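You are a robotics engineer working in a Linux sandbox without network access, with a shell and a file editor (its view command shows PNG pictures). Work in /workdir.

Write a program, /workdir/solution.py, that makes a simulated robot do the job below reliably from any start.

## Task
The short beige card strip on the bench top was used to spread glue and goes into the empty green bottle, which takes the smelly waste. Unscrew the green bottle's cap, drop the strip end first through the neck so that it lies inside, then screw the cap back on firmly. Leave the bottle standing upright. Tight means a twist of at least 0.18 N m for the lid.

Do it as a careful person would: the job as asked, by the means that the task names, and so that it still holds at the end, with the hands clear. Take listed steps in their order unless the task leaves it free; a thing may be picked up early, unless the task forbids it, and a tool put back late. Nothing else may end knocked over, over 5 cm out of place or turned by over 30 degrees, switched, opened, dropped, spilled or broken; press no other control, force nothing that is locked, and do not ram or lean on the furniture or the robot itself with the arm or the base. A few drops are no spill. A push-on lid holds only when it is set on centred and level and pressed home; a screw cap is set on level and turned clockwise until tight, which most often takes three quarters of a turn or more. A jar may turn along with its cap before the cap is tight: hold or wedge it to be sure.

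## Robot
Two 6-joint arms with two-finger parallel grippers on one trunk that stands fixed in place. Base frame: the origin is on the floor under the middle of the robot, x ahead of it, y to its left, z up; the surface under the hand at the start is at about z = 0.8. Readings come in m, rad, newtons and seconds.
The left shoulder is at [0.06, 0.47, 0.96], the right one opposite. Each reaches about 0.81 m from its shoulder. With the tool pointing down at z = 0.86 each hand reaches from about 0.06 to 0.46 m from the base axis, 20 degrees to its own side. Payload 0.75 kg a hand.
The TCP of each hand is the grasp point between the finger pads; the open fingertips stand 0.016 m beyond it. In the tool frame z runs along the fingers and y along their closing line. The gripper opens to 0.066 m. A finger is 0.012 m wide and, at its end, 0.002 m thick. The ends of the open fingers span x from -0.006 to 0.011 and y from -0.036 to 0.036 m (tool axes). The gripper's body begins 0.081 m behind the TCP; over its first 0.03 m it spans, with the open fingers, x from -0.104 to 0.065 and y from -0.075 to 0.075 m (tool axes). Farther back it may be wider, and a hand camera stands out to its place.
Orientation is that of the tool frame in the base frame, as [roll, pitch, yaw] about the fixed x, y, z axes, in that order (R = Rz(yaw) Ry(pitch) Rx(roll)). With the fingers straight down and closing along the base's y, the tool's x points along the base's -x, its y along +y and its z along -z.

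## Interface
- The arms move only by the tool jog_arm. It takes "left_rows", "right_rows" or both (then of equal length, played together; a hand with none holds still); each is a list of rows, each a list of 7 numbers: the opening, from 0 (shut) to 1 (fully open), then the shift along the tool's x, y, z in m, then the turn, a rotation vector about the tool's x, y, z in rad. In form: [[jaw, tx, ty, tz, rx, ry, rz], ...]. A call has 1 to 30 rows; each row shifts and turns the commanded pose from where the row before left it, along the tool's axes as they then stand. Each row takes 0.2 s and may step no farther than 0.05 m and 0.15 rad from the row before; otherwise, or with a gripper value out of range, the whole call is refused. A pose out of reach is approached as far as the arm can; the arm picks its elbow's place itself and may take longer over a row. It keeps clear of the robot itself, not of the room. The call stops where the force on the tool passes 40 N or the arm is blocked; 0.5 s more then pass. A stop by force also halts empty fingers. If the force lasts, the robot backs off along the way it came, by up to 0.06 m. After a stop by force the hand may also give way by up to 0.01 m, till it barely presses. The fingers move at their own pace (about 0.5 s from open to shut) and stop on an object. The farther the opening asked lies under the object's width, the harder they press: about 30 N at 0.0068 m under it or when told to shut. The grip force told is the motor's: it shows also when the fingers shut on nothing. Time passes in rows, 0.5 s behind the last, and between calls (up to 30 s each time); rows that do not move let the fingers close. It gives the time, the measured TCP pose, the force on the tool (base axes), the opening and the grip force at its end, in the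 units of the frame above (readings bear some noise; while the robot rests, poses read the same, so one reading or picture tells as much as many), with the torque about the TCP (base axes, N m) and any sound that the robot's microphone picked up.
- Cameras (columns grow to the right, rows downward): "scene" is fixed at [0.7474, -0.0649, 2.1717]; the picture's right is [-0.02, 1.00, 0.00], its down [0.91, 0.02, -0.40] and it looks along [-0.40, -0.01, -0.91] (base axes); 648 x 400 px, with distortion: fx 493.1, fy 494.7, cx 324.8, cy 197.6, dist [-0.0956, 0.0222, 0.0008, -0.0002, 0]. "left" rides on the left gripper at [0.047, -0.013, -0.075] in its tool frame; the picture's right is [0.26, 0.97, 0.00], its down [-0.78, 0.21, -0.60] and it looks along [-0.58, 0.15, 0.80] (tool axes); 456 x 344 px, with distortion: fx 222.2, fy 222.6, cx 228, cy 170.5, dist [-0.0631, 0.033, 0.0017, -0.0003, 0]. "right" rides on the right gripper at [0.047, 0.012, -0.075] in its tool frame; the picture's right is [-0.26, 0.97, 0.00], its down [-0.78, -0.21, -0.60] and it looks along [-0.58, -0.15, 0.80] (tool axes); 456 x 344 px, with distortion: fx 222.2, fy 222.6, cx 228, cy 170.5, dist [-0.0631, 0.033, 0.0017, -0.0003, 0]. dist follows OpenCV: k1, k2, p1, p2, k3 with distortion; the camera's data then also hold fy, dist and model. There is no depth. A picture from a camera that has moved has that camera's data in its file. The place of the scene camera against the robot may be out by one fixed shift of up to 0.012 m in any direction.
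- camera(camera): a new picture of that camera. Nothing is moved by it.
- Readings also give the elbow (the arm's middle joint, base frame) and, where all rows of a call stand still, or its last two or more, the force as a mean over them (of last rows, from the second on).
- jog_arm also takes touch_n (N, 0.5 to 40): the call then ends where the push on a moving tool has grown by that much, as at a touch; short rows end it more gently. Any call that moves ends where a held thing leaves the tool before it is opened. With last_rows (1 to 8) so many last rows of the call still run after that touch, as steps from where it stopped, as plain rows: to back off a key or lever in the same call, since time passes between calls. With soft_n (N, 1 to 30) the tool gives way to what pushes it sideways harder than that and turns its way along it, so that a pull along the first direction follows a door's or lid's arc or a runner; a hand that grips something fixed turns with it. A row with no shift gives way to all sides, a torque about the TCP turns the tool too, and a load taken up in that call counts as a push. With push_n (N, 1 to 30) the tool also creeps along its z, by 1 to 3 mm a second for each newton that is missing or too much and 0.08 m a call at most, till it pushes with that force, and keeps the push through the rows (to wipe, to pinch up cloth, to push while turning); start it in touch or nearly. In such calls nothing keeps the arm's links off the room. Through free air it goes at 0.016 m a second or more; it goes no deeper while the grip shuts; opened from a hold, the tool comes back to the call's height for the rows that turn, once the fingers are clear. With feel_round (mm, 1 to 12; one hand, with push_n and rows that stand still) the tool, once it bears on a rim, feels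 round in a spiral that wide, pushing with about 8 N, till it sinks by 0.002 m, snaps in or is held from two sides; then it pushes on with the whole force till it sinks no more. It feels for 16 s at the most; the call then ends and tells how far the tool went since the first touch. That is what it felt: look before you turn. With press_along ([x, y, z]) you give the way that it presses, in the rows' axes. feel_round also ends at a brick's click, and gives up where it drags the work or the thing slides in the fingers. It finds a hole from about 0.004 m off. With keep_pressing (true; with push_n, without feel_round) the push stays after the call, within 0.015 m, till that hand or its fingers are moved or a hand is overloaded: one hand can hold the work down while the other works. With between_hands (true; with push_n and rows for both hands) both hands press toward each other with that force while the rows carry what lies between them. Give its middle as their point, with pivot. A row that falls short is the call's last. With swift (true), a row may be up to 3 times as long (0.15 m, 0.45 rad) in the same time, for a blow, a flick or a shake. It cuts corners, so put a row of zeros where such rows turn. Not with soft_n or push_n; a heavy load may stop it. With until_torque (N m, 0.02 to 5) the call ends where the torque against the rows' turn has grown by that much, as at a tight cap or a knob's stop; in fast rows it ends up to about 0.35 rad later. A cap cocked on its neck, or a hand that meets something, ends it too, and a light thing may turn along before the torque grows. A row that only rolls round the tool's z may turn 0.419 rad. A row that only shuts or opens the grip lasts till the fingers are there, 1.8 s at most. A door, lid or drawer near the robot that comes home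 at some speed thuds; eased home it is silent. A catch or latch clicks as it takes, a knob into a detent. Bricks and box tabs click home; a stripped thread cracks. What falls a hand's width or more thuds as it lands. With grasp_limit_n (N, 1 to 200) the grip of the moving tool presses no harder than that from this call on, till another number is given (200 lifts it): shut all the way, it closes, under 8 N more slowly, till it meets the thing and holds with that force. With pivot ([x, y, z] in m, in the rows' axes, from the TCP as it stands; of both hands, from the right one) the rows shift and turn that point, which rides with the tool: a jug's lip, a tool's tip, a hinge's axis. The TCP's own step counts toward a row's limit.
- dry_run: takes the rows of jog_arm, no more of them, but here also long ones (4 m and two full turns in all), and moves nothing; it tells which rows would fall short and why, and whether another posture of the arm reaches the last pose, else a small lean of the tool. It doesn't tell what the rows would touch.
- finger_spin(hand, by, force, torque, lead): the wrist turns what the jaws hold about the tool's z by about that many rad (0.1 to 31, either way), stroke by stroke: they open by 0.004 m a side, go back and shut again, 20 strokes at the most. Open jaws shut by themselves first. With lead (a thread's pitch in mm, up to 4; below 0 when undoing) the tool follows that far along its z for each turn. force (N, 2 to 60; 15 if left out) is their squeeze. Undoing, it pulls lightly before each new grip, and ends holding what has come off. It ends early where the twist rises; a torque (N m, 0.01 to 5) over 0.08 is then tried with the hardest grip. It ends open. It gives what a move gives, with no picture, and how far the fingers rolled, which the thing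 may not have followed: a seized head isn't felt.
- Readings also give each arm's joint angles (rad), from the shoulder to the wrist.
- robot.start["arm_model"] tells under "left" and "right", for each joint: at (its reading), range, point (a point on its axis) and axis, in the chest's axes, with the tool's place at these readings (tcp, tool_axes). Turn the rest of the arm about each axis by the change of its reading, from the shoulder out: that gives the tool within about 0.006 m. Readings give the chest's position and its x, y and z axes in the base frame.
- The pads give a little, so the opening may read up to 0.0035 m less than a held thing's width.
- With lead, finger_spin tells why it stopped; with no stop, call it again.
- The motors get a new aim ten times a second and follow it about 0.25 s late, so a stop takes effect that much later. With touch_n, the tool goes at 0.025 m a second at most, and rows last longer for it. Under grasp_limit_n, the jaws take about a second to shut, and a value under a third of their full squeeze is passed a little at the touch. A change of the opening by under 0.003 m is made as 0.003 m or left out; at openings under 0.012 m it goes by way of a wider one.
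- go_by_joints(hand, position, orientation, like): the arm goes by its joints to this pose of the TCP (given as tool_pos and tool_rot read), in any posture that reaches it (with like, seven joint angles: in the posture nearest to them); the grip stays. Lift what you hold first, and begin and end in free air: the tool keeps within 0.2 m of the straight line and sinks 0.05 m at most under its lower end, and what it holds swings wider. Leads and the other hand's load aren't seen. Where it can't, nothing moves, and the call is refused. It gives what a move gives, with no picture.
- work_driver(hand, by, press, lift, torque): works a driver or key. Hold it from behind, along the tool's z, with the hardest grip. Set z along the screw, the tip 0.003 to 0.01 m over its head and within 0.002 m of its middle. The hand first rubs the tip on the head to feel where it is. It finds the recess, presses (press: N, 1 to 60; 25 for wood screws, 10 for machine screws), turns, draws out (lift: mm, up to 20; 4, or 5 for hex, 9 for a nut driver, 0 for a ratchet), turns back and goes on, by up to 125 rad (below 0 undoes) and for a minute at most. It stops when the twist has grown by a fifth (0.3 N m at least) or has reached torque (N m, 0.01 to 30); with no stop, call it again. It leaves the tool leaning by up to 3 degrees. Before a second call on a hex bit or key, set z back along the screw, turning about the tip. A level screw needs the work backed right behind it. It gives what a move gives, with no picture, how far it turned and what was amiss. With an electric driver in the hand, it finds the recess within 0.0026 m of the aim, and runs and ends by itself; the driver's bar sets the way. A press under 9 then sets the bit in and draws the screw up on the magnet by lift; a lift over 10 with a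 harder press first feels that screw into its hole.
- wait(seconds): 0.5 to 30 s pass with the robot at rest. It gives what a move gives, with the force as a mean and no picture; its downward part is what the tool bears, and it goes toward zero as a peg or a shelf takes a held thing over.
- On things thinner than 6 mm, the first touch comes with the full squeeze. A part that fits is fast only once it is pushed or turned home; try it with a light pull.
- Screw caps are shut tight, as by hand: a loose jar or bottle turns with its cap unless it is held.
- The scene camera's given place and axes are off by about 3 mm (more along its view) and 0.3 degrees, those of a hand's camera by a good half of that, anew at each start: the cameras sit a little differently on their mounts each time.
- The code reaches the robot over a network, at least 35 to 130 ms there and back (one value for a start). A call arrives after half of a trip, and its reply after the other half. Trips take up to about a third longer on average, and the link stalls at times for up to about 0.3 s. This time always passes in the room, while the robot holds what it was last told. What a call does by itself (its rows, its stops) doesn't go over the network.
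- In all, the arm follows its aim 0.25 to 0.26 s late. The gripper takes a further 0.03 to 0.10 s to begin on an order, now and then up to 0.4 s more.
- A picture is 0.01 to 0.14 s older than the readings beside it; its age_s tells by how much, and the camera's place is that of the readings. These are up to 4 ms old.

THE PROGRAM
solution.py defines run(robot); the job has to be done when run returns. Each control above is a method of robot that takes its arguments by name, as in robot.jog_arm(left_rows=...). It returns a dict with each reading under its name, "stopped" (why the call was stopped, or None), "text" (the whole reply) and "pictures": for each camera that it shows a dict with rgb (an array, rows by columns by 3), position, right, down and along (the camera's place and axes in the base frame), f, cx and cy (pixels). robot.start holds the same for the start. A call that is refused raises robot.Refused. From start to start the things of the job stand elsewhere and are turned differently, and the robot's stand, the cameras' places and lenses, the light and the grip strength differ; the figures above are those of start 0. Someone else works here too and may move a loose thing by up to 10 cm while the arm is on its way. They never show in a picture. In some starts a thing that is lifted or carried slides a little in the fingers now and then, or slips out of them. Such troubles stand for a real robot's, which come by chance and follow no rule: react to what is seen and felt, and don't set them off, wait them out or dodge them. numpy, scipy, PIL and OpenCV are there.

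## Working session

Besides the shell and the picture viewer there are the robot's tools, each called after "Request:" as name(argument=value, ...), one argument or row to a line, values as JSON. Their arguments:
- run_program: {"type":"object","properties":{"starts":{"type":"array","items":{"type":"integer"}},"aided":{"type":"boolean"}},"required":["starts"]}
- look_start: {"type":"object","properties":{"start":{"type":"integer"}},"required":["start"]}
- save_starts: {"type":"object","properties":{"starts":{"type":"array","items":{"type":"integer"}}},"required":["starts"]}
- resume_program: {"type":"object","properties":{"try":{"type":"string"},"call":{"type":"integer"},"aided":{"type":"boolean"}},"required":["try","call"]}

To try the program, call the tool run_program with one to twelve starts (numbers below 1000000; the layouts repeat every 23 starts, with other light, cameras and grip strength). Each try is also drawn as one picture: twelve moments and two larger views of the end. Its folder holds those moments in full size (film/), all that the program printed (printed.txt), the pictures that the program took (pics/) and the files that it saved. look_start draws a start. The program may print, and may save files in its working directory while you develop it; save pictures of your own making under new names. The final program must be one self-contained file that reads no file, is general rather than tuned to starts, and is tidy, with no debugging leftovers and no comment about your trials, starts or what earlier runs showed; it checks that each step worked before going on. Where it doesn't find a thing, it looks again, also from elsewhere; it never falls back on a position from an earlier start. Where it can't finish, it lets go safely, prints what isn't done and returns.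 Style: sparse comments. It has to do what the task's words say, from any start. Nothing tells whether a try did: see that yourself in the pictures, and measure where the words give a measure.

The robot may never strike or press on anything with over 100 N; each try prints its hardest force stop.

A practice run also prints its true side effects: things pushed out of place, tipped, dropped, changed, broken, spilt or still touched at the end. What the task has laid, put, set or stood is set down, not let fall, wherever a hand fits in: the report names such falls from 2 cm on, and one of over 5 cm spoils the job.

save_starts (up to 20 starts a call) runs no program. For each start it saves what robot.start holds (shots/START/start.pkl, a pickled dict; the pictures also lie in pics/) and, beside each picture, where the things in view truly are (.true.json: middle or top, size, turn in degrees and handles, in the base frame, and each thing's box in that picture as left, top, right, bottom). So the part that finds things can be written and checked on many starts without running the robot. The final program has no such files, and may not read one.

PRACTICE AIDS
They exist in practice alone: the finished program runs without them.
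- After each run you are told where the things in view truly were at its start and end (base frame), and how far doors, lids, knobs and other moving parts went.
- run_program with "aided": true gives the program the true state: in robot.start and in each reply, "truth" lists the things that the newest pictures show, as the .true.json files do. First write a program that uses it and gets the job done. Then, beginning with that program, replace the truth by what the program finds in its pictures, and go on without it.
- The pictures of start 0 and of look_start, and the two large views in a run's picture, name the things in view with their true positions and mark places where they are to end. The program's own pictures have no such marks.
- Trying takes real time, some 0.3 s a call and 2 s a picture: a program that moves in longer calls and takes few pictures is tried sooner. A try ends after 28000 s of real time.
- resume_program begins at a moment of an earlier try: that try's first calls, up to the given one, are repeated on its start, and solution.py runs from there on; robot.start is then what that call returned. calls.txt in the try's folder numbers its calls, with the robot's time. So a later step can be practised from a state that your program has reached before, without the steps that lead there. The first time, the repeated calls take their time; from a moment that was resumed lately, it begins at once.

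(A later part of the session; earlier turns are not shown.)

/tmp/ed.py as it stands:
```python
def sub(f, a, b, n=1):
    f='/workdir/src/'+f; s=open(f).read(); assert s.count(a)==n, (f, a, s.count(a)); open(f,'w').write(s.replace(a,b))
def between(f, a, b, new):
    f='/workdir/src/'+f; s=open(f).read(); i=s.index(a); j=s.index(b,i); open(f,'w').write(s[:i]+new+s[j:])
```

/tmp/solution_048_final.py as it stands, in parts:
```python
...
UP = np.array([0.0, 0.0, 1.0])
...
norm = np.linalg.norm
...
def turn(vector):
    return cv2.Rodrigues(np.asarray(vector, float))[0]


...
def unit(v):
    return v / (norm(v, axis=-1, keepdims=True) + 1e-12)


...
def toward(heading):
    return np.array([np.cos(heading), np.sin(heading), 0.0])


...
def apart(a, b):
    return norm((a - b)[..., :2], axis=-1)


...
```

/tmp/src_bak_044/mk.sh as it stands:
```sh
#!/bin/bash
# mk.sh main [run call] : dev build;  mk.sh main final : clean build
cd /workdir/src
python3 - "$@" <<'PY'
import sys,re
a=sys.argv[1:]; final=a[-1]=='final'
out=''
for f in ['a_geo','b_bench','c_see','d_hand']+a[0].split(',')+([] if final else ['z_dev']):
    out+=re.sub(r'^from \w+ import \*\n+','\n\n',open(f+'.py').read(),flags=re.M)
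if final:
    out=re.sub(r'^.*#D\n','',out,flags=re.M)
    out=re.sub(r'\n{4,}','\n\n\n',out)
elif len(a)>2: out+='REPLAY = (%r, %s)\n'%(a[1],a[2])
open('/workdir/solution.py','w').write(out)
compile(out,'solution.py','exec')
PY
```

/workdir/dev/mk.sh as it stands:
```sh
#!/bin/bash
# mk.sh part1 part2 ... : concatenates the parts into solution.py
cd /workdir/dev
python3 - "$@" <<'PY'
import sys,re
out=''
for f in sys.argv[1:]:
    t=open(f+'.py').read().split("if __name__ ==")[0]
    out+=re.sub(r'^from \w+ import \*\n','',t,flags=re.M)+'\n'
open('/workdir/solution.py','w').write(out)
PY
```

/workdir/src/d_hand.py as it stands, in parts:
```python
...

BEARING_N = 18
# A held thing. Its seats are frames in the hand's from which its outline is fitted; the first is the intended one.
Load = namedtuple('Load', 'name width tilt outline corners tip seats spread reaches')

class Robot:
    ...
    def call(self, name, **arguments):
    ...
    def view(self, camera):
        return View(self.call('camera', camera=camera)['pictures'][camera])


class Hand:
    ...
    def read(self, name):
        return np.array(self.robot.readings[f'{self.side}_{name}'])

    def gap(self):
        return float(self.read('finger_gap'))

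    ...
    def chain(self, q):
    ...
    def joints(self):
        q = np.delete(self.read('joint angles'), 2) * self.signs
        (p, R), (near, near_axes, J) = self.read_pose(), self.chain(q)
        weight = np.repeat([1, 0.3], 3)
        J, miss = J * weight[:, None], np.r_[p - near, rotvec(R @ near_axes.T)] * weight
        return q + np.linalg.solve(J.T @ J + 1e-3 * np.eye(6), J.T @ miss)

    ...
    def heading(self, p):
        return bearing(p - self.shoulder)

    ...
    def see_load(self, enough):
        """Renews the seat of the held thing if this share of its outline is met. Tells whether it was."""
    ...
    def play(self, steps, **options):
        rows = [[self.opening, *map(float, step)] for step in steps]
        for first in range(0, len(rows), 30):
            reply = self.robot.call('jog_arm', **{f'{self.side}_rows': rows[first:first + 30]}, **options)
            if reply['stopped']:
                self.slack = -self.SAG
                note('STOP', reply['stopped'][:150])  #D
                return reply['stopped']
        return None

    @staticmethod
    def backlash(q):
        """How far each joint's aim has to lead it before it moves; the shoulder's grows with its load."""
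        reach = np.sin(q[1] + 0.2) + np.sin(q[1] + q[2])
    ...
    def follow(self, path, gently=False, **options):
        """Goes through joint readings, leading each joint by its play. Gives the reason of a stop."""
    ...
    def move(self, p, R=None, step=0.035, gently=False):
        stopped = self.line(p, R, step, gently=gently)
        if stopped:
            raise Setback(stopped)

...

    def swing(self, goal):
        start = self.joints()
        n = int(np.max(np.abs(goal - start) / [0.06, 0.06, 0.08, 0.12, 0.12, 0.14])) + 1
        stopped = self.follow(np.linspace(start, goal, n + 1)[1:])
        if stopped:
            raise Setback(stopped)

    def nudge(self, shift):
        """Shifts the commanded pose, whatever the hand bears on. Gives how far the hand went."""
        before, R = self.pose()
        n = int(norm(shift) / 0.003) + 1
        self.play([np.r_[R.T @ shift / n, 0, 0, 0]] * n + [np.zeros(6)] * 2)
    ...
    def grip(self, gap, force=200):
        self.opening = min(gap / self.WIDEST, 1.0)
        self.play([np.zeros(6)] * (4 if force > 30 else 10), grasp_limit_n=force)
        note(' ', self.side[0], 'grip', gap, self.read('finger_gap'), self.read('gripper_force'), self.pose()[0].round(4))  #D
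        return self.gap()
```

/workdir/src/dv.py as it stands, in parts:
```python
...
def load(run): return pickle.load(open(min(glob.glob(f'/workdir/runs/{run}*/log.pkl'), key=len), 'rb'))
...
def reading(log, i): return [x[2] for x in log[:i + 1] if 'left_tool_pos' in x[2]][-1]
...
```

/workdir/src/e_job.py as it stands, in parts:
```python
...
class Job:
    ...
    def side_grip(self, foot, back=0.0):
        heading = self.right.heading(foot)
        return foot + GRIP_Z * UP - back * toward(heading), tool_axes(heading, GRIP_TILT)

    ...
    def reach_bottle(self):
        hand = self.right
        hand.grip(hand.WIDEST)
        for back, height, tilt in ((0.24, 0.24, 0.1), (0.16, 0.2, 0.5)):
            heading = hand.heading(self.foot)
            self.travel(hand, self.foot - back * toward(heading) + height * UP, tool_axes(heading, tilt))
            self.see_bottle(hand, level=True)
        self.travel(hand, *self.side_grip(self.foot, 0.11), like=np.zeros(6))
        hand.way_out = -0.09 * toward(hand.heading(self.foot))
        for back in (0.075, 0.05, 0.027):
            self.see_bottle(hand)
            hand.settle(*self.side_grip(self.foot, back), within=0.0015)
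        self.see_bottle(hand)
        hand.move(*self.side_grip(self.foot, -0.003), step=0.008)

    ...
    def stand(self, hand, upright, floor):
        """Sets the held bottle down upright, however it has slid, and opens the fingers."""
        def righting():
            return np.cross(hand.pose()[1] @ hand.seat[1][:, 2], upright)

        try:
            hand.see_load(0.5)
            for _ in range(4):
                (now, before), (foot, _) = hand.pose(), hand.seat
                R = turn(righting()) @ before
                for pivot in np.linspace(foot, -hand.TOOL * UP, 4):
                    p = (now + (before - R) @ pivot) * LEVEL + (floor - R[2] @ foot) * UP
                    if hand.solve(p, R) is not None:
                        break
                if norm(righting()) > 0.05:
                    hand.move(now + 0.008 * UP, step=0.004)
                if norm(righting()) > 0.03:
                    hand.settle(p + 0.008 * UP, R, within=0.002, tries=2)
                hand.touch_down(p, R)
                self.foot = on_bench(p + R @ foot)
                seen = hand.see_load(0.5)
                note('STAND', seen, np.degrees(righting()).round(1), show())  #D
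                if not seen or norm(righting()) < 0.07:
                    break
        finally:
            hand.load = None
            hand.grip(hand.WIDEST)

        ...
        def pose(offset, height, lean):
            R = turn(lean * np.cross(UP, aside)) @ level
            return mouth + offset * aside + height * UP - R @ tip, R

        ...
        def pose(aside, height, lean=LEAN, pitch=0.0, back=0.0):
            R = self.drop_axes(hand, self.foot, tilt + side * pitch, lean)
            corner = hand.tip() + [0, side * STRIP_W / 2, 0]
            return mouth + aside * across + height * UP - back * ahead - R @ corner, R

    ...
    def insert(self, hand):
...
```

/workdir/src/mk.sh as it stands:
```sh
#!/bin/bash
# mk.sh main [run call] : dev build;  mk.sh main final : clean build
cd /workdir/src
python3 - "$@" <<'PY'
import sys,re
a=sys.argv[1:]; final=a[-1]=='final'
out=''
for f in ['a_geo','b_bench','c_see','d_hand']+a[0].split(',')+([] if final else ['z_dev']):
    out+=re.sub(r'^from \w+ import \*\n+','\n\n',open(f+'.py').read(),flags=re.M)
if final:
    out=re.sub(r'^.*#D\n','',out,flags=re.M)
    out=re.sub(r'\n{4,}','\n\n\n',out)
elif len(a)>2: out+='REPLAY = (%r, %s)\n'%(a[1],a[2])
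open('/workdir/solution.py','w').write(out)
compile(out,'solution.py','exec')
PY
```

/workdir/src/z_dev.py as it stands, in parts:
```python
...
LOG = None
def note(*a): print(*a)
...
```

```bash
cd /workdir/src && cat x8.py; cat > x9.py <<'E'
from e_job import *
_stand = Job.stand
class End(Exception): pass
def stand(self, hand, upright, floor):
    if LOG.old: return _stand(self, hand, upright, floor)
    def righting(): return np.cross(hand.pose()[1] @ hand.seat[1][:, 2], upright)
    def tell(tag):
        self.robot.view('right'); ts = {t['name']: t for t in LOG.items[-1][2]['truth']}
        b, l = (np.array(ts[k]['centre']) for k in ('thinner bottle', 'lid')); ax = unit(l - b); h = toward(hand.heading(b)); p = hand.pose()[0]
        at = b + ax * ((p - b) @ ax)
        print('TURNED', tag, 'tilt', ts['thinner bottle']['tilt'], 'foot %.3f' % ((b - 0.1015 * ax) @ h), 'z', b[2], 'depth %.3f' % ((at - p) @ h), 'hand %.3f %.3f' % (p @ h, p[2]), hand.gap(), hand.read('gripper_force'))
    hand.see_load(0.5); tell('start')
    (now, before), (foot, _) = hand.pose(), hand.seat
    w = righting()
    MODE = 'A'
    for k in (0.25, 0.5, 0.75, 1.0, 1.25):
        R = turn(w * k) @ before
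        p = now + (before - R) @ foot - 0.005 * min(k, 1) * UP
        hand.move(p, R, step=0.004); tell(k)
    hand.grip(0.066); tell('open')
    raise End
Job.stand = stand
E
./mk.sh e_job,x9 057_start146 164
```

```text
PITCH, BACK, DEEP = 0.3, 0.003, -0.019
_thread = Job.thread
def thread2(self, hand):
    ok = _thread(self, hand)
    if ok:
        side = np.sign(hand.shoulder[1]); p, R = hand.pose(); tip = p + R @ hand.tip()
        ahead = unit(self.drop_axes(hand, self.foot, hand.load_tilt())[:, 2] * LEVEL)
        R2 = turn(side * (PITCH - TOPPLE) * np.cross(UP, ahead)) @ R
        hand.move(tip - side * BACK * ahead + (DEEP + 0.019) * UP - R2 @ hand.tip(), R2, step=0.003, gently=True)
        hand.see_load(0.7)
        note('SOUND release', show())
    return ok
Job.thread = thread2
_inside = Job.strip_inside
def inside2(self):
    seen = _inside(self)
    note('SOUND inside', seen, show())
    raise KeyError
Job.strip_inside = inside2
```

Request:
resume_program(
  try="057_start146",
  call=164,
  aided=true,
)

```text
start 146: the program ran to its end; ended at 360 s after 14 calls; force stops 0; side effects: none; picture: runs/059_start146/film.png
truly, at the start (base frame, m): thinner bottle middle [0.353, 0.153, 0.901], turned 138.0 degrees; card strip middle [0.47, 0.105, 0.801], turned 108.0 degrees; lid middle [0.353, 0.153, 0.998], turned 138.0 degrees; lasting margin middle [0.571, -0.348, 0.9], its own corners [[0.64, -0.32, 0.887], [0.522, -0.319, 0.914], [0.522, -0.372, 0.914], [0.64, -0.387, 0.887]], 44% lying open
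truly, at the end (base frame, m): thinner bottle middle [0.351, 0.159, 0.902], turned 136.0 degrees; lid middle [0.351, 0.157, 0.999], turned 141.0 degrees; bench stove knob middle [0.55, 0.358, 0.858], turned to 0.0 degrees (shut 0.0, open 150.0); bound insole middle [0.65, 0.101, 0.807], turned 2.0 degrees; bound insole middle [0.65, 0.101, 0.802], turned 0.0 degrees; shoe on its last middle [0.64, -0.051, 0.853], turned -180.0 degrees; bench gas stove middle [0.734, 0.34, 0.867], turned -90.0 degrees; lasting margin middle [0.571, -0.202, 0.901], its own corners [[0.64, -0.163, 0.887], [0.522, -0.178, 0.915], [0.522, -0.231, 0.916], [0.64, -0.23, 0.887]], 49% lying open
truly, parts that move: bench stove knob turns from 0 (shut) to 150 (open) degrees: 0 at the start, 0 to 0 on the way, 0 at the end
SOUND heard: thud
 TURNED 240.0 [0.41 0.13 0.34] [-0.08 -0.07 -0.24] tle [0.3, 0.08, 0.902] 138 0 rip [0.301, 0.08, 0.812] -66 15 lid [0.3, 0.081, 0.999] 143 0
 TURNED start tilt 12 foot 0.297 z 0.904 depth -0.017 hand 0.292 0.910 0.0519 31.7
 TURNED 0.25 tilt 9 foot 0.296 z 0.903 depth -0.019 hand 0.298 0.909 0.0519 32.0
 TURNED 0.5 tilt 5 foot 0.290 z 0.903 depth -0.019 hand 0.301 0.907 0.0519 31.9
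 TURNED 0.75 tilt 3 foot 0.291 z 0.902 depth -0.019 hand 0.306 0.906 0.0519 31.7
 TURNED 1.0 tilt 0 foot 0.292 z 0.902 depth -0.019 hand 0.312 0.904 0.0519 31.3
 TURNED 1.25 tilt 3 foot 0.292 z 0.902 depth -0.018 hand 0.316 0.904 0.0519 31.3
 TURNED open tilt 1 foot 0.294 z 0.902 depth -0.026 hand 0.317 0.904 0.0659 0.1
 Traceback (most recent call last):
```

```bash
cd /workdir/src && cat > /tmp/e61.py <<'E'
import sys; sys.path.insert(0,'/tmp')
from ed import *
sub('e_job.py',"""                if norm(righting()) > 0.05:
                    hand.move(now + 0.008 * UP, step=0.004)
                if norm(righting()) > 0.03:
""","""                if apart(p + R @ foot, now + before @ foot) > 0.003:
""")
sub('e_job.py','''"""Sets the held bottle down upright, however it has slid, and opens the fingers."""''',
 '''"""Sets the held bottle down, righted about its foot as far as the arm reaches, and opens the fingers."""''')
sub('e_job.py',"hand.move(*self.side_grip(self.foot, -0.003), step=0.008)","hand.move(*self.side_grip(self.foot), step=0.008)")
E
python3 /tmp/e61.py; ./mk.sh e_job 057_start146 164
```

```text
(no output)
```

Request:
resume_program(
  try="057_start146",
  call=164,
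  aided=true,
)

```text
start 146: the program ran to its end; ended at 426 s after 46 calls; force stops 0; side effects: none; picture: runs/060_start146/film.png
truly, at the start (base frame, m): thinner bottle middle [0.353, 0.153, 0.901], turned 138.0 degrees; card strip middle [0.47, 0.105, 0.801], turned 108.0 degrees; lid middle [0.353, 0.153, 0.998], turned 138.0 degrees; lasting margin middle [0.571, -0.348, 0.9], its own corners [[0.64, -0.32, 0.887], [0.522, -0.319, 0.914], [0.522, -0.372, 0.914], [0.64, -0.387, 0.887]], 44% lying open
truly, at the end (base frame, m): thinner bottle middle [0.354, 0.155, 0.901], turned 136.0 degrees; lid middle [0.354, 0.155, 0.999], turned 140.0 degrees; lasting margin middle [0.571, -0.348, 0.9], its own corners [[0.64, -0.32, 0.887], [0.522, -0.319, 0.914], [0.522, -0.372, 0.914], [0.64, -0.387, 0.887]], 44% lying open; bench stove knob middle [0.55, 0.358, 0.858], turned to 0.0 degrees (shut 0.0, open 150.0); lasting margin middle [0.571, -0.202, 0.901], its own corners [[0.64, -0.163, 0.887], [0.522, -0.178, 0.915], [0.522, -0.231, 0.916], [0.64, -0.23, 0.887]], 49% lying open
truly, parts that move: bench stove knob turns from 0 (shut) to 150 (open) degrees: 0 at the start, 0 to 0 on the way, 0 at the end
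SOUND heard: thud
 TURNED 240.0 [0.41 0.13 0.34] [-0.08 -0.07 -0.24] tle [0.3, 0.08, 0.902] 138 0 rip [0.301, 0.08, 0.812] -66 15 lid [0.3, 0.081, 0.999] 143 0
 Setback in put_back: the bottle slid in the fingers
 Done: the strip is in the bottle and the cap is on tight.
```

```bash
cd /workdir && awk '/--- live/{f=1} f' runs/060_start146/out.txt | cut -c1-200 | head -22
```

```text
--- live ---
  r t320 [0.3549 0.1564 0.9102] err [-0.6 -0.5  1.7] [ 0.4 -0.   0.1] F [ -7.5 -17.2   5.2] gap 0.0519 q [ 1.2  0.8  1.4  0.  -0.6 -0. ]
  #165 pic right tle [0.347, 0.142, 0.904] 136 12 lid [0.34, 0.123, 0.999] 141 12
held bottle [ 6.3  1.4 -7.2] [  0.7 -11.3   0.1] 0.91 0.27 4
  r t354 [0.3619 0.1753 0.9049] err [ 0.  -0.7 -2.9] [-0.5  0.2  0. ] F [ -9.2 -18.8   2.6] gap 0.0519 q [ 1.2  0.8  1.3  0.2 -0.2 -0.2]
  nudge [-0.     -0.     -0.0025] [0.3618 0.1761 0.904 ] [ -9.8 -16.6   5. ]
  nudge [-0.     -0.     -0.0025] [0.3619 0.1764 0.904 ] [ -7.4 -13.    7.3]
  nudge [-0.     -0.     -0.0025] [0.362  0.1768 0.9042] [ -8.5 -14.1   7.4]
  nudge [-0.     -0.     -0.0025] [0.3625 0.1773 0.9041] [-4.8 -8.4  7.5]
  nudge [0.     0.     0.0063] [0.3626 0.1774 0.9041] [ 0.6 -2.3  2.7]
  #172 pic right tle [0.352, 0.162, 0.902] 136 0 lid [0.352, 0.162, 0.999] 141 0
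held bottle [ 4.4  2.8 -7.1] [  0.7 -11.2   0.2] 0.94 0.94 7
STAND True [-0.3  0.1 -0. ] tle [0.352, 0.162, 0.902] 136 0 lid [0.352, 0.162, 0.999] 141 0
  r grip 0.066 0.0659 0.0 [0.3621 0.177  0.9019]
Setback in put_back: the bottle slid in the fingers
===== put_back 1
  r grip 0.066 0.0659 0.0 [0.362  0.1772 0.9017]
  r t367 [0.3231 0.0947 0.9024] err [-0.5 -1.1  0.7] [-0.1 -0.4  0. ] F [ 7.  14.8 -6.7] gap 0.0659 q [ 1.2  0.6  1.7  0.1 -0.4 -0.1]
  room [0.03 0.03 0.03 0.03]
  r t372 [ 0.2704 -0.4508  1.1266] err [ 0.4 -0.8 -3.4] [ 0.6 -0.7  0. ] F [9.7 2.5 5.8] gap 0.0659 q [ 0.1 -0.5  1.8  0.   1.8  0.1]
  #177 pic scene tle [0.352, 0.161, 0.901] 136 0 lid [0.352, 0.161, 0.999] 141 0
scene bottle [0.3613 0.1687 0.8   ] 1.0
```

```bash
cd /workdir && cat > /tmp/t52.py <<'E'
import sys; sys.path.insert(0,'/workdir/src')
from dv import *
log=load('058_start146')
for i in (174,175):
    n,k,o=log[i]; print(i,n,len(k.get('right_rows',[])),o['stopped']); print(o['text'][:700])
E
python3 /tmp/t52.py; grep -h ' err ' runs/04[4-9]*/out.txt runs/05*/out.txt | python3 -c "
import sys,re,numpy as np
for l in sys.stdin:
    m=re.search(r'err \[([^\]]*)\]',l); e=np.array(m[1].split(),float)
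    if np.abs(e).max()>25: print(l[:200].rstrip())
"
```

```text
174 jog_arm 10 None
time: 365.9
left_tool_pos: [0.2608, 0.4479, 1.1295]
left_tool_rot: [-3.138, -0.033, 3.14]
left_wrist_force: [1.1, -0.5, 0.2]
left_mean force: [1.05, 0.06, 0.16]
left_torque: [-0.03, 0.0, 0.03]
left_finger_gap: 0.066
left_gripper_force: 0.1
left_joint angles: [0.101, -0.468, 0.0, 1.787, 0.009, 1.855, 0.101]
left_elbow: [-0.022, 0.4781, 1.255]
right_tool_pos: [0.3111, 0.1015, 0.9197]
right_tool_rot: [-2.988, 1.264, -1.855]
right_wrist_force: [7.5, 15.4, -7.4]
right_mean force: [6.97, 15.47, -7.05]
right_torque: [-0.4, 0.27, 0.01]
right_finger_gap: 0.066
right_gripper_force: 0.0
right_joint angles: [1.171, 0.567, 0.0, 1.74, 0.101, -0.435, -0.127]
right_elbow: [0.1419, -0.2751, 1.181]
right join
175 jog_arm 21 None
time: 367.6
left_tool_pos: [0.2608, 0.4479, 1.1295]
left_tool_rot: [-3.138, -0.033, 3.14]
left_wrist_force: [1.4, -0.9, 0.2]
left_torque: [-0.02, 0.02, -0.01]
left_finger_gap: 0.066
left_gripper_force: 0.1
left_joint angles: [0.101, -0.468, 0.0, 1.787, 0.009, 1.855, 0.101]
left_elbow: [-0.022, 0.4781, 1.255]
right_tool_pos: [0.3944, 0.0164, 0.9621]
right_tool_rot: [-3.136, 1.035, -2.168]
right_wrist_force: [8.1, 11.2, -5.4]
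right_torque: [0.36, -0.29, 0.04]
right_finger_gap: 0.066
right_gripper_force: 0.1
right_joint angles: [0.969, 0.361, 0.0, 1.754, -0.031, -0.009, 0.028]
right_elbow: [0.1522, -0.337, 1.219]
right hand out of reach, approached as far as the arm can: row 4 (row 4: the arm c
  r t111 [ 0.4409 -0.0879  0.9561] err [ 170.9  362.1 -173.9] [ 22.3 -52.1  39.4] F [ 4.4  1.9 -8.6] gap 0.0658 q [ 0.8  0.2  1.9 -0.3 -0.   0.3]
  r t112 [ 0.4436 -0.0907  0.9581] err [ 173.6  359.3 -171.9] [ 22.1 -52.2  38.8] F [ 6.6  4.5 -7.9] gap 0.0658 q [ 0.8  0.2  1.9 -0.3 -0.   0.3]
  r t670 [ 0.4036 -0.1505  0.9409] err [ 133.6  299.5 -189.1] [ 20.8 -47.2  36.9] F [  2.3  -1.  -10. ] gap 0.0659 q [ 0.8  0.1  2.2 -0.2 -0.   0.2]
  r t148 [ 0.4288 -0.071   0.9556] err [ 158.8  379.  -174.4] [ 24.  -52.1  41.8] F [ 1.8 -0.5 -8.7] gap 0.066 q [ 0.8  0.2  1.9 -0.2 -0.   0.2]
  r t457 [ 0.4213 -0.0462  0.9558] err [ 151.3  403.8 -174.2] [ 24.2 -52.2  43.8] F [  1.6   0.  -10. ] gap 0.0655 q [ 0.9  0.3  1.9 -0.2 -0.   0.2]
  l t276 [0.4454 0.1891 1.0599] err [  45.2  -20.5 -291.5] [16.2 32.7  0. ] F [3.3 0.2 2.5] gap 0.0 q [-0.5 -0.   1.9 -0.8  0.7  1.5]
  r t116 [ 0.4322 -0.0685  0.9524] err [ 162.2  381.5 -177.6] [ 24.4 -52.6  42. ] F [ 0.9 -2.2 -8. ] gap 0.0659 q [ 0.8  0.3  1.9 -0.4 -0.   0.4]
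  r t443 [ 0.44   -0.0738  0.9518] err [ 170.   376.2 -178.2] [ 24.7 -54.5  40. ] F [  0.2  -2.4 -10.7] gap 0.066 q [ 0.8  0.3  1.9 -0.1 -0.   0.2]
  r t145 [ 0.4334 -0.0699  0.9532] err [ 163.4  380.1 -176.8] [ 23.9 -51.5  41.3] F [ 1.1 -0.2 -9.7] gap 0.066 q [ 0.8  0.2  1.9 -0.1 -0.   0.2]
  r t379 [0.4525 0.2092 0.8866] err [40.6 70.2 -5.2] [-0.5  0.4  0.2] F [-19.4 -27.7   6.8] gap 0.0659 q [ 1.   1.2  0.8  0.1 -0.3  0.1]
  r t116 [ 0.4322 -0.0685  0.9524] err [ 162.2  381.5 -177.6] [ 24.4 -52.6  42. ] F [ 0.9 -2.2 -8. ] gap 0.0659 q [ 0.8  0.3  1.9 -0.4 -0.   0.4]
  r t483 [ 0.4549 -0.0271  1.1322] err [  48.   205.6 -164.8] [ 1.5 -3.4 13.8] F [10.9 14.1  0.6] gap 0.0659 q [ 0.9  0.2  1.6 -0.1 -0.   0.1]
  r t140 [ 0.4339 -0.0674  0.9534] err [ 163.9  382.6 -176.6] [ 24.1 -51.5  41.7] F [ 1.1 -2.4 -8.5] gap 0.0661 q [ 0.8  0.3  1.9 -0.2 -0.   0.2]
  r t368 [0.4039 0.0083 0.9558] err [ 133.9  458.3 -174.2] [ 27.5 -52.1  49.4] F [ 8.1 11.2 -5.4] gap 0.066 q [ 1.   0.4  1.8 -0.  -0.   0. ]
```

```bash
cd /workdir && cat > /tmp/t53.py <<'E'
import sys,glob,os,re; sys.path.insert(0,'/workdir/src')
from dv import *
for f in sorted(glob.glob('/workdir/runs/04[4-9]*/log.pkl')+glob.glob('/workdir/runs/05*/log.pkl')):
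    run=f.split('/')[-2]
    log=pickle.load(open(f,'rb'))
    for i,(n,k,o) in enumerate(log):
        if n=='jog_arm' and not o['stopped']:
            m=re.search(r'.*(out of reach|short).*',o['text'])
            if m:
                rows=k.get('right_rows') or k.get('left_rows'); s='right' if 'right_rows' in k else 'left'
                print(run,i,len(rows),np.round(reading(log,i-1)[s+'_joint angles'],2)[4:],np.round(o[s+'_joint angles'],2)[4:],m[0][:260])
E
python3 /tmp/t53.py | cut -c1-330 | head -30; python3 - <<'E'
import sys; sys.path.insert(0,'/workdir/src')
from dv import *
log=load('058_start146'); print(log[175][2]['text'][640:]); print([k for k in log[175][2] if not k.startswith(('left','right'))])
E
```

```text
044_start112 61 25 [-0.01 -0.87  0.01] [-0.27 -0.01  0.29] right hand out of reach, approached as far as the arm can: row 8 (row 8: the arm can't take that pose from this posture; short by 0.016 m and 0.052 rad)
044_start112 62 18 [-0.27 -0.01  0.29] [-0.28 -0.01  0.3 ] right hand out of reach, approached as far as the arm can: row 1 (row 1: the arm can't take that pose from this posture; short by 0.027 m and 0.087 rad)
044_start121 320 27 [ 0.   -1.1  -0.07] [-0.22 -0.    0.2 ] right hand out of reach, approached as far as the arm can: row 10 (row 10: the arm can't take that pose from this posture; short by 0.011 m and 0.035 rad)
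044_start122 79 25 [-0.01 -0.86  0.01] [-0.16 -0.02  0.18] right hand out of reach, approached as far as the arm can: row 8 (row 8: the arm can't take that pose from this posture; short by 0.02 m and 0.052 rad)
046_start500002 207 24 [-0.06 -0.83  0.01] [-0.2  -0.01  0.19] right hand out of reach, approached as far as the arm can: row 8 (row 8: the arm can't take that pose from this posture; short by 0.032 m and 0.087 rad)
048_start130 63 25 [-0.01 -0.84 -0.  ] [-0.36 -0.04  0.37] right hand out of reach, approached as far as the arm can: row 8 (row 8: the arm can't take that pose from this posture; short by 0.025 m and 0.07 rad)
048_start131 211 25 [-0.03 -0.79  0.05] [-0.13 -0.03  0.19] right hand out of reach, approached as far as the arm can: row 7 (row 7: the arm can't take that pose from this posture; short by 0.007 m and 0.017 rad)
048_start132 77 25 [ 0.   -0.85 -0.  ] [-0.13 -0.    0.17] right hand out of reach, approached as far as the arm can: row 8 (row 8: the arm can't take that pose from this posture; short by 0.021 m and 0.052 rad)
051_start130 63 25 [-0.01 -0.84 -0.  ] [-0.36 -0.04  0.37] right hand out of reach, approached as far as the arm can: row 8 (row 8: the arm can't take that pose from this posture; short by 0.025 m and 0.07 rad)
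057_start140 231 21 [-0.02 -0.64 -0.05] [-0.14 -0.01  0.11] right hand out of reach, approached as far as the arm can: row 10 (row 10: the arm can't take that pose from this posture; short by 0.009 m and 0.0 rad)
057_start145 77 25 [ 0.01 -0.85 -0.  ] [-0.17  0.    0.21] right hand out of reach, approached as far as the arm can: row 8 (row 8: the arm can't take that pose from this posture; short by 0.019 m and 0.052 rad)
057_start146 178 4 [ 0.03 -0.9  -0.03] [ 0.03 -0.9  -0.03] right hand out of reach, approached as far as the arm can: row 1 (row 1: the arm can't take that pose from this posture; short by 0.0 m and 0.052 rad)
058_start146 175 21 [ 0.1  -0.44 -0.13] [-0.03 -0.01  0.03] right hand out of reach, approached as far as the arm can: row 4 (row 4: the arm can't take that pose from this posture; short by 0.012 m and 0.035 rad)
h, approached as far as the arm can: row 4 (row 4: the arm can't take that pose from this posture; short by 0.012 m and 0.035 rad)
right joints allow a turn about the tool's z of: [6.109, -6.109]
chest position: [0.0002, -0.0, 0.96]
chest axes: [[1.0, 0.0, 0.0], [0.0, 1.0, 0.0], [0.0, 0.0, 1.0]]
heard: thud
['stopped', 'text', 'time', 'chest position', 'chest axes', 'heard', 'truth', 'pictures']
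```

```bash
cd /workdir/src && cat > /tmp/e62.py <<'E'
import sys; sys.path.insert(0,'/tmp')
from ed import *
sub('d_hand.py',"BEARING_N = 18\n","BEARING_N = 18\nOUT_OF_REACH = 'hand out of reach'\n")
sub('d_hand.py',"""                return reply['stopped']
        return None
""","""                return reply['stopped']
            if OUT_OF_REACH in reply['text']:
                note('SOUND short', self.side, self.joints().round(2))  #D
                return OUT_OF_REACH
        return None
""")
sub('d_hand.py',"""    def swing(self, goal):
        start""","""    def swing(self, goal):
        \"\"\"Goes straight in the joints. Rows may fall short where the wrist passes through its stretched posture.\"\"\"
        start""")
sub('d_hand.py',"""        stopped = self.follow(np.linspace(start, goal, n + 1)[1:])
""","""        stopped = self.follow(np.linspace(start, goal, n + 1)[1:])
        if stopped == OUT_OF_REACH:
            p, R, _ = self.chain(goal)
            stopped = self.robot.call('go_by_joints', hand=self.side, position=p.tolist(),
                                      orientation=Rotation.from_matrix(R).as_euler('xyz').tolist(),
                                      like=np.insert(goal * self.signs, 2, 0).tolist())['stopped']
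            note('SOUND by joints', stopped, (self.joints() - goal).round(3), self.robot.readings['time'])  #D
""")
E
python3 /tmp/e62.py; ./mk.sh e_job 057_start145 76; sed -n 76,80p ../runs/057_start145/calls.txt
```

```text
76 138.0 s jog_arm
77 140.5 s jog_arm
78 144.8 s jog_arm
79 144.9 s camera
80 148.3 s jog_arm
```

Request:
resume_program(
  try="057_start145",
  call=76,
  aided=true,
)

```text
start 145: the program ran to its end; ended at 529 s after 200 calls; force stops 0; side effects: none; picture: runs/061_start145/film.png
truly, at the start (base frame, m): thinner bottle middle [0.363, 0.266, 0.901], turned 73.0 degrees; card strip middle [0.411, -0.094, 0.801], turned -109.0 degrees; lid middle [0.363, 0.266, 0.998], turned 73.0 degrees; lasting margin middle [0.571, -0.348, 0.9], its own corners [[0.64, -0.32, 0.887], [0.522, -0.319, 0.914], [0.522, -0.372, 0.914], [0.64, -0.387, 0.887]], 44% lying open; bench stove knob middle [0.55, 0.358, 0.858], turned to 0.0 degrees (shut 0.0, open 150.0)
truly, at the end (base frame, m): thinner bottle middle [0.363, 0.261, 0.901], turned 74.0 degrees; card strip middle [0.284, 0.226, 0.801], turned -73.0 degrees; lid middle [0.363, 0.261, 0.999], turned 75.0 degrees; lasting margin middle [0.571, -0.348, 0.9], its own corners [[0.64, -0.32, 0.887], [0.522, -0.319, 0.914], [0.522, -0.372, 0.914], [0.64, -0.387, 0.887]], 44% lying open; bench stove knob middle [0.55, 0.358, 0.858], turned to 0.0 degrees (shut 0.0, open 150.0)
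truly, parts that move: bench stove knob turns from 0 (shut) to 150 (open) degrees: 0 at the start, 0 to 0 on the way, 0 at the end; pincer handle turns from 0 (shut) to 42 (open) degrees: 10 at the start, 10 to 10 on the way, 10 at the end
SOUND short right [ 0.84  0.26  1.92 -0.15  0.    0.19]
 SOUND by joints None [ 0.005  0.019  0.013 -0.005 -0.003  0.   ] 163.5
 SOUND heard: thud
 Setback in drop_strip: stopped in row 1 (right hand): the held thing left the tool; the commanded pose is now the measured one
 Setback in drop_strip: stopped in row 14 (left hand): the arm was blocked (upper arm on something outside); the commanded pose is now the measured one
 Setback in drop_strip: stopped in row 13 (left hand): the arm was blocked (upper arm on something outside); the commanded pose is now the measured one
 Setback in drop_strip: stopped in row 13 (left hand): the arm was blocked (upper arm on something outside); the commanded pose is now the measured one
 Setback in drop_strip: stopped in row 13 (left hand): the arm was blocked (upper arm on something outside); the commanded pose is now the measured one
 Setback in drop_strip: stopped in row 13 (left hand): the arm was blocked (upper arm on something outside); the commanded pose is now the measured one
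 Setback in drop_strip: stopped in row 13 (left hand): the arm was blocked (upper arm on something outside); the commanded pose is now the measured one
 Setback in drop_strip: stopped in row 13 (left hand): the arm was blocked (upper arm on something outside); the commanded pose is now the measured one
 Setback in drop_strip: stopped in row 13 (left hand): the arm was blocked (upper arm on something outside); the commanded pose is now the measured one
 Setback in drop_strip: stopped in row 13 (left hand): the arm was blocked (upper arm on something outside); the commanded pose is now the measured one
 Setback in drop_strip: stopped in row 13 (left hand): the arm was blocked (upper arm on something outside); the commanded pose is now the measured one
```

```bash
cd /workdir && grep -n "held thing left" runs/061_start145/out.txt | head -2; awk '/===== drop_strip 1/{f=1} f' runs/061_start145/out.txt | cut -c1-200 | head -60; cat src/b_bench.py | sed -n 1,117p | grep -n "front\|back\|corners"
```

```text
202:STOP stopped in row 1 (right hand): the held thing left the tool; the commanded pose is now the measured one
204:Setback in drop_strip: stopped in row 1 (right hand): the held thing left the tool; the commanded pose is now the measured one
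===== drop_strip 1
  r grip 0.066 0.0661 0.1 [0.3061 0.1373 1.0305]
  r t256 [0.2937 0.1177 1.1017] err [-0.1 -3.8 11.2] [ 1.  -0.1 -0.1] F [ 1.2 -1.4 -9.2] gap 0.0661 q [ 1.4  0.5  1.  -0.9  1.  -2.6]
  r grip 0.066 0.0661 0.1 [0.2939 0.1177 1.1031]
  room [0.03 0.03 0.03 0.03]
  r t268 [ 0.2691 -0.449   1.1301] err [-0.9  1.   0.1] [ 0.5 -0.6  0. ] F [9.  1.5 7.2] gap 0.0661 q [ 0.1 -0.5  1.8 -0.   1.8  0.1]
  #133 pic scene tle [0.321, 0.138, 0.901] 73 0 rip [0.284, 0.226, 0.801] -73 180 lid [0.362, 0.339, 0.808] -99 0
scene bottle [0.3373 0.1467 0.8   ] 1.0
  #134 pic scene tle [0.321, 0.138, 0.901] 73 0 rip [0.284, 0.226, 0.801] -73 180 lid [0.362, 0.339, 0.808] -99 0
strip [(np.float64(0.0), array([0.2928, 0.228 , 0.8   ]), 107)]
plan 4.4 ('left', array([ 0.3 , -0.96, -0.  ]), np.float64(0.0), 0.66) [0.337 0.147 0.8  ] [0.337 0.147 0.8  ]
  l grip 0.04 0.0398 0.0 [0.2683 0.4517 1.1324]
  room [0.03 0.03 0.03 0.03]
STOP stopped in row 14 (left hand): the arm was blocked (upper arm on something outside); the commanded pose is now the measured one
  l t274 [0.1856 0.3584 1.0455] err [10.7  7.9 -4.5] [0.6 1.5 3.3] F [ 1.5  2.2 -7.4] gap 0.0398 q [-0.7 -0.7  2.2 -0.   1.6  0. ]
Setback in drop_strip: stopped in row 14 (left hand): the arm was blocked (upper arm on something outside); the commanded pose is now the measured one
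===== drop_strip 2
  room [0.03 0.03 0.03 0.03]
  l t278 [0.267  0.4506 1.1332] err [-3.   0.6  3.2] [-0.7 -0.3 -0.4] F [ -8.2  -0.5 -11.5] gap 0.0398 q [-0.1 -0.5  1.8 -0.   1.9 -0.1]
  #138 pic scene tle [0.321, 0.138, 0.901] 73 0 rip [0.284, 0.226, 0.801] -73 180 lid [0.362, 0.339, 0.808] -99 0
scene bottle [0.3373 0.1467 0.8   ] 1.0
  #139 pic scene tle [0.321, 0.138, 0.901] 73 0 rip [0.284, 0.226, 0.801] -73 180 lid [0.362, 0.339, 0.808] -99 0
strip [(np.float64(0.0), array([0.2928, 0.2281, 0.8   ]), 107)]
plan 4.4 ('left', array([ 0.3 , -0.96, -0.  ]), np.float64(0.0), 0.66) [0.337 0.147 0.8  ] [0.337 0.147 0.8  ]
  l grip 0.04 0.0398 0.1 [0.2674 0.4506 1.1339]
  room [0.03 0.03 0.03 0.03]
STOP stopped in row 13 (left hand): the arm was blocked (upper arm on something outside); the commanded pose is now the measured one
  l t284 [0.1892 0.3593 1.0596] err [14.3  8.8  9.6] [0.5 0.6 5.7] F [-3.2  0.5 -9.2] gap 0.0398 q [-0.7 -0.7  2.2 -0.   1.6 -0. ]
Setback in drop_strip: stopped in row 13 (left hand): the arm was blocked (upper arm on something outside); the commanded pose is now the measured one
===== drop_strip 3
  room [0.03 0.03 0.03 0.03]
  l t287 [0.2677 0.4487 1.1346] err [-2.3 -1.3  4.6] [-0.2 -0.6  0.2] F [ -7.4  -1.2 -10.8] gap 0.0398 q [-0.1 -0.5  1.8 -0.   1.9 -0.1]
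  #143 pic scene tle [0.321, 0.138, 0.901] 73 0 rip [0.284, 0.226, 0.801] -73 180 lid [0.362, 0.339, 0.808] -99 0
scene bottle [0.3373 0.1467 0.8   ] 1.0
  #144 pic scene tle [0.321, 0.138, 0.901] 73 0 rip [0.284, 0.226, 0.801] -73 180 lid [0.362, 0.339, 0.808] -99 0
strip [(np.float64(0.0), array([0.2928, 0.228 , 0.8   ]), 107)]
plan 4.4 ('left', array([ 0.3 , -0.95, -0.  ]), np.float64(0.0), 0.66) [0.337 0.147 0.8  ] [0.337 0.147 0.8  ]
  l grip 0.04 0.0398 0.0 [0.2681 0.4488 1.1355]
  room [0.03 0.03 0.03 0.03]
STOP stopped in row 13 (left hand): the arm was blocked (upper arm on something outside); the commanded pose is now the measured one
  l t294 [0.1892 0.3592 1.0598] err [14.3  8.7  9.8] [-0.   0.5  5.4] F [-4.1  1.5 -9.5] gap 0.0398 q [-0.7 -0.7  2.2 -0.   1.6 -0. ]
Setback in drop_strip: stopped in row 13 (left hand): the arm was blocked (upper arm on something outside); the commanded pose is now the measured one
===== drop_strip 4
  room [0.03 0.03 0.03 0.03]
  l t297 [0.2679 0.4527 1.1335] err [-2.1  2.7  3.5] [-0.2 -0.4  0.3] F [ -8.1   0.1 -11. ] gap 0.0398 q [-0.1 -0.5  1.8 -0.   1.9 -0.1]
  #148 pic scene tle [0.321, 0.138, 0.901] 73 0 rip [0.284, 0.226, 0.801] -73 180 lid [0.362, 0.339, 0.808] -99 0
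scene bottle [0.3377 0.1469 0.8   ] 1.0
  #149 pic scene tle [0.321, 0.138, 0.901] 73 0 rip [0.284, 0.226, 0.801] -73 180 lid [0.362, 0.339, 0.808] -99 0
strip [(np.float64(0.0), array([0.2928, 0.2281, 0.8   ]), 107)]
plan 4.5 ('left', array([ 0.3 , -0.95, -0.  ]), np.float64(0.0), 0.66) [0.338 0.147 0.8  ] [0.338 0.147 0.8  ]
  l grip 0.04 0.0398 0.0 [0.2681 0.4526 1.1342]
  room [0.03 0.03 0.03 0.03]
STOP stopped in row 13 (left hand): the arm was blocked (upper arm on something outside); the commanded pose is now the measured one
  l t304 [0.1894 0.3594 1.0567] err [14.5  8.8  6.7] [0.5 0.5 6.2] F [ 3.7  2.8 -7.9] gap 0.0398 q [-0.7 -0.7  2.2 -0.   1.6 -0. ]
Setback in drop_strip: stopped in row 13 (left hand): the arm was blocked (upper arm on something outside); the commanded pose is now the measured one
===== drop_strip 5
  room [0.03 0.03 0.03 0.03]
  l t307 [0.2674 0.4493 1.1342] err [-2.6 -0.7  4.2] [-0.6 -0.4 -0.6] F [ -7.   -0.5 -10.4] gap 0.0398 q [-0.1 -0.5  1.8 -0.   1.9 -0.1]
  #153 pic scene tle [0.321, 0.138, 0.901] 73 0 rip [0.284, 0.226, 0.801] -73 180 lid [0.362, 0.339, 0.808] -99 0
scene bottle [0.3373 0.1467 0.8   ] 1.0
43:            raise Setback('the bench top is not in sight')
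44:        fronts, backs = np.transpose(spans)
45:        self.front = np.percentile(fronts, 30)
46:        self.back = min(np.percentile(backs, 65), self.front + self.DEPTH)
47:        self.view, self.corners = view, ((self.front - 0.02, -0.55), (self.back + 0.07, 0.55))
48:        self.mask = morph(clear, cv2.MORPH_ERODE, 3) & (x > self.front + 0.008) & (x < self.back - 0.004)
```

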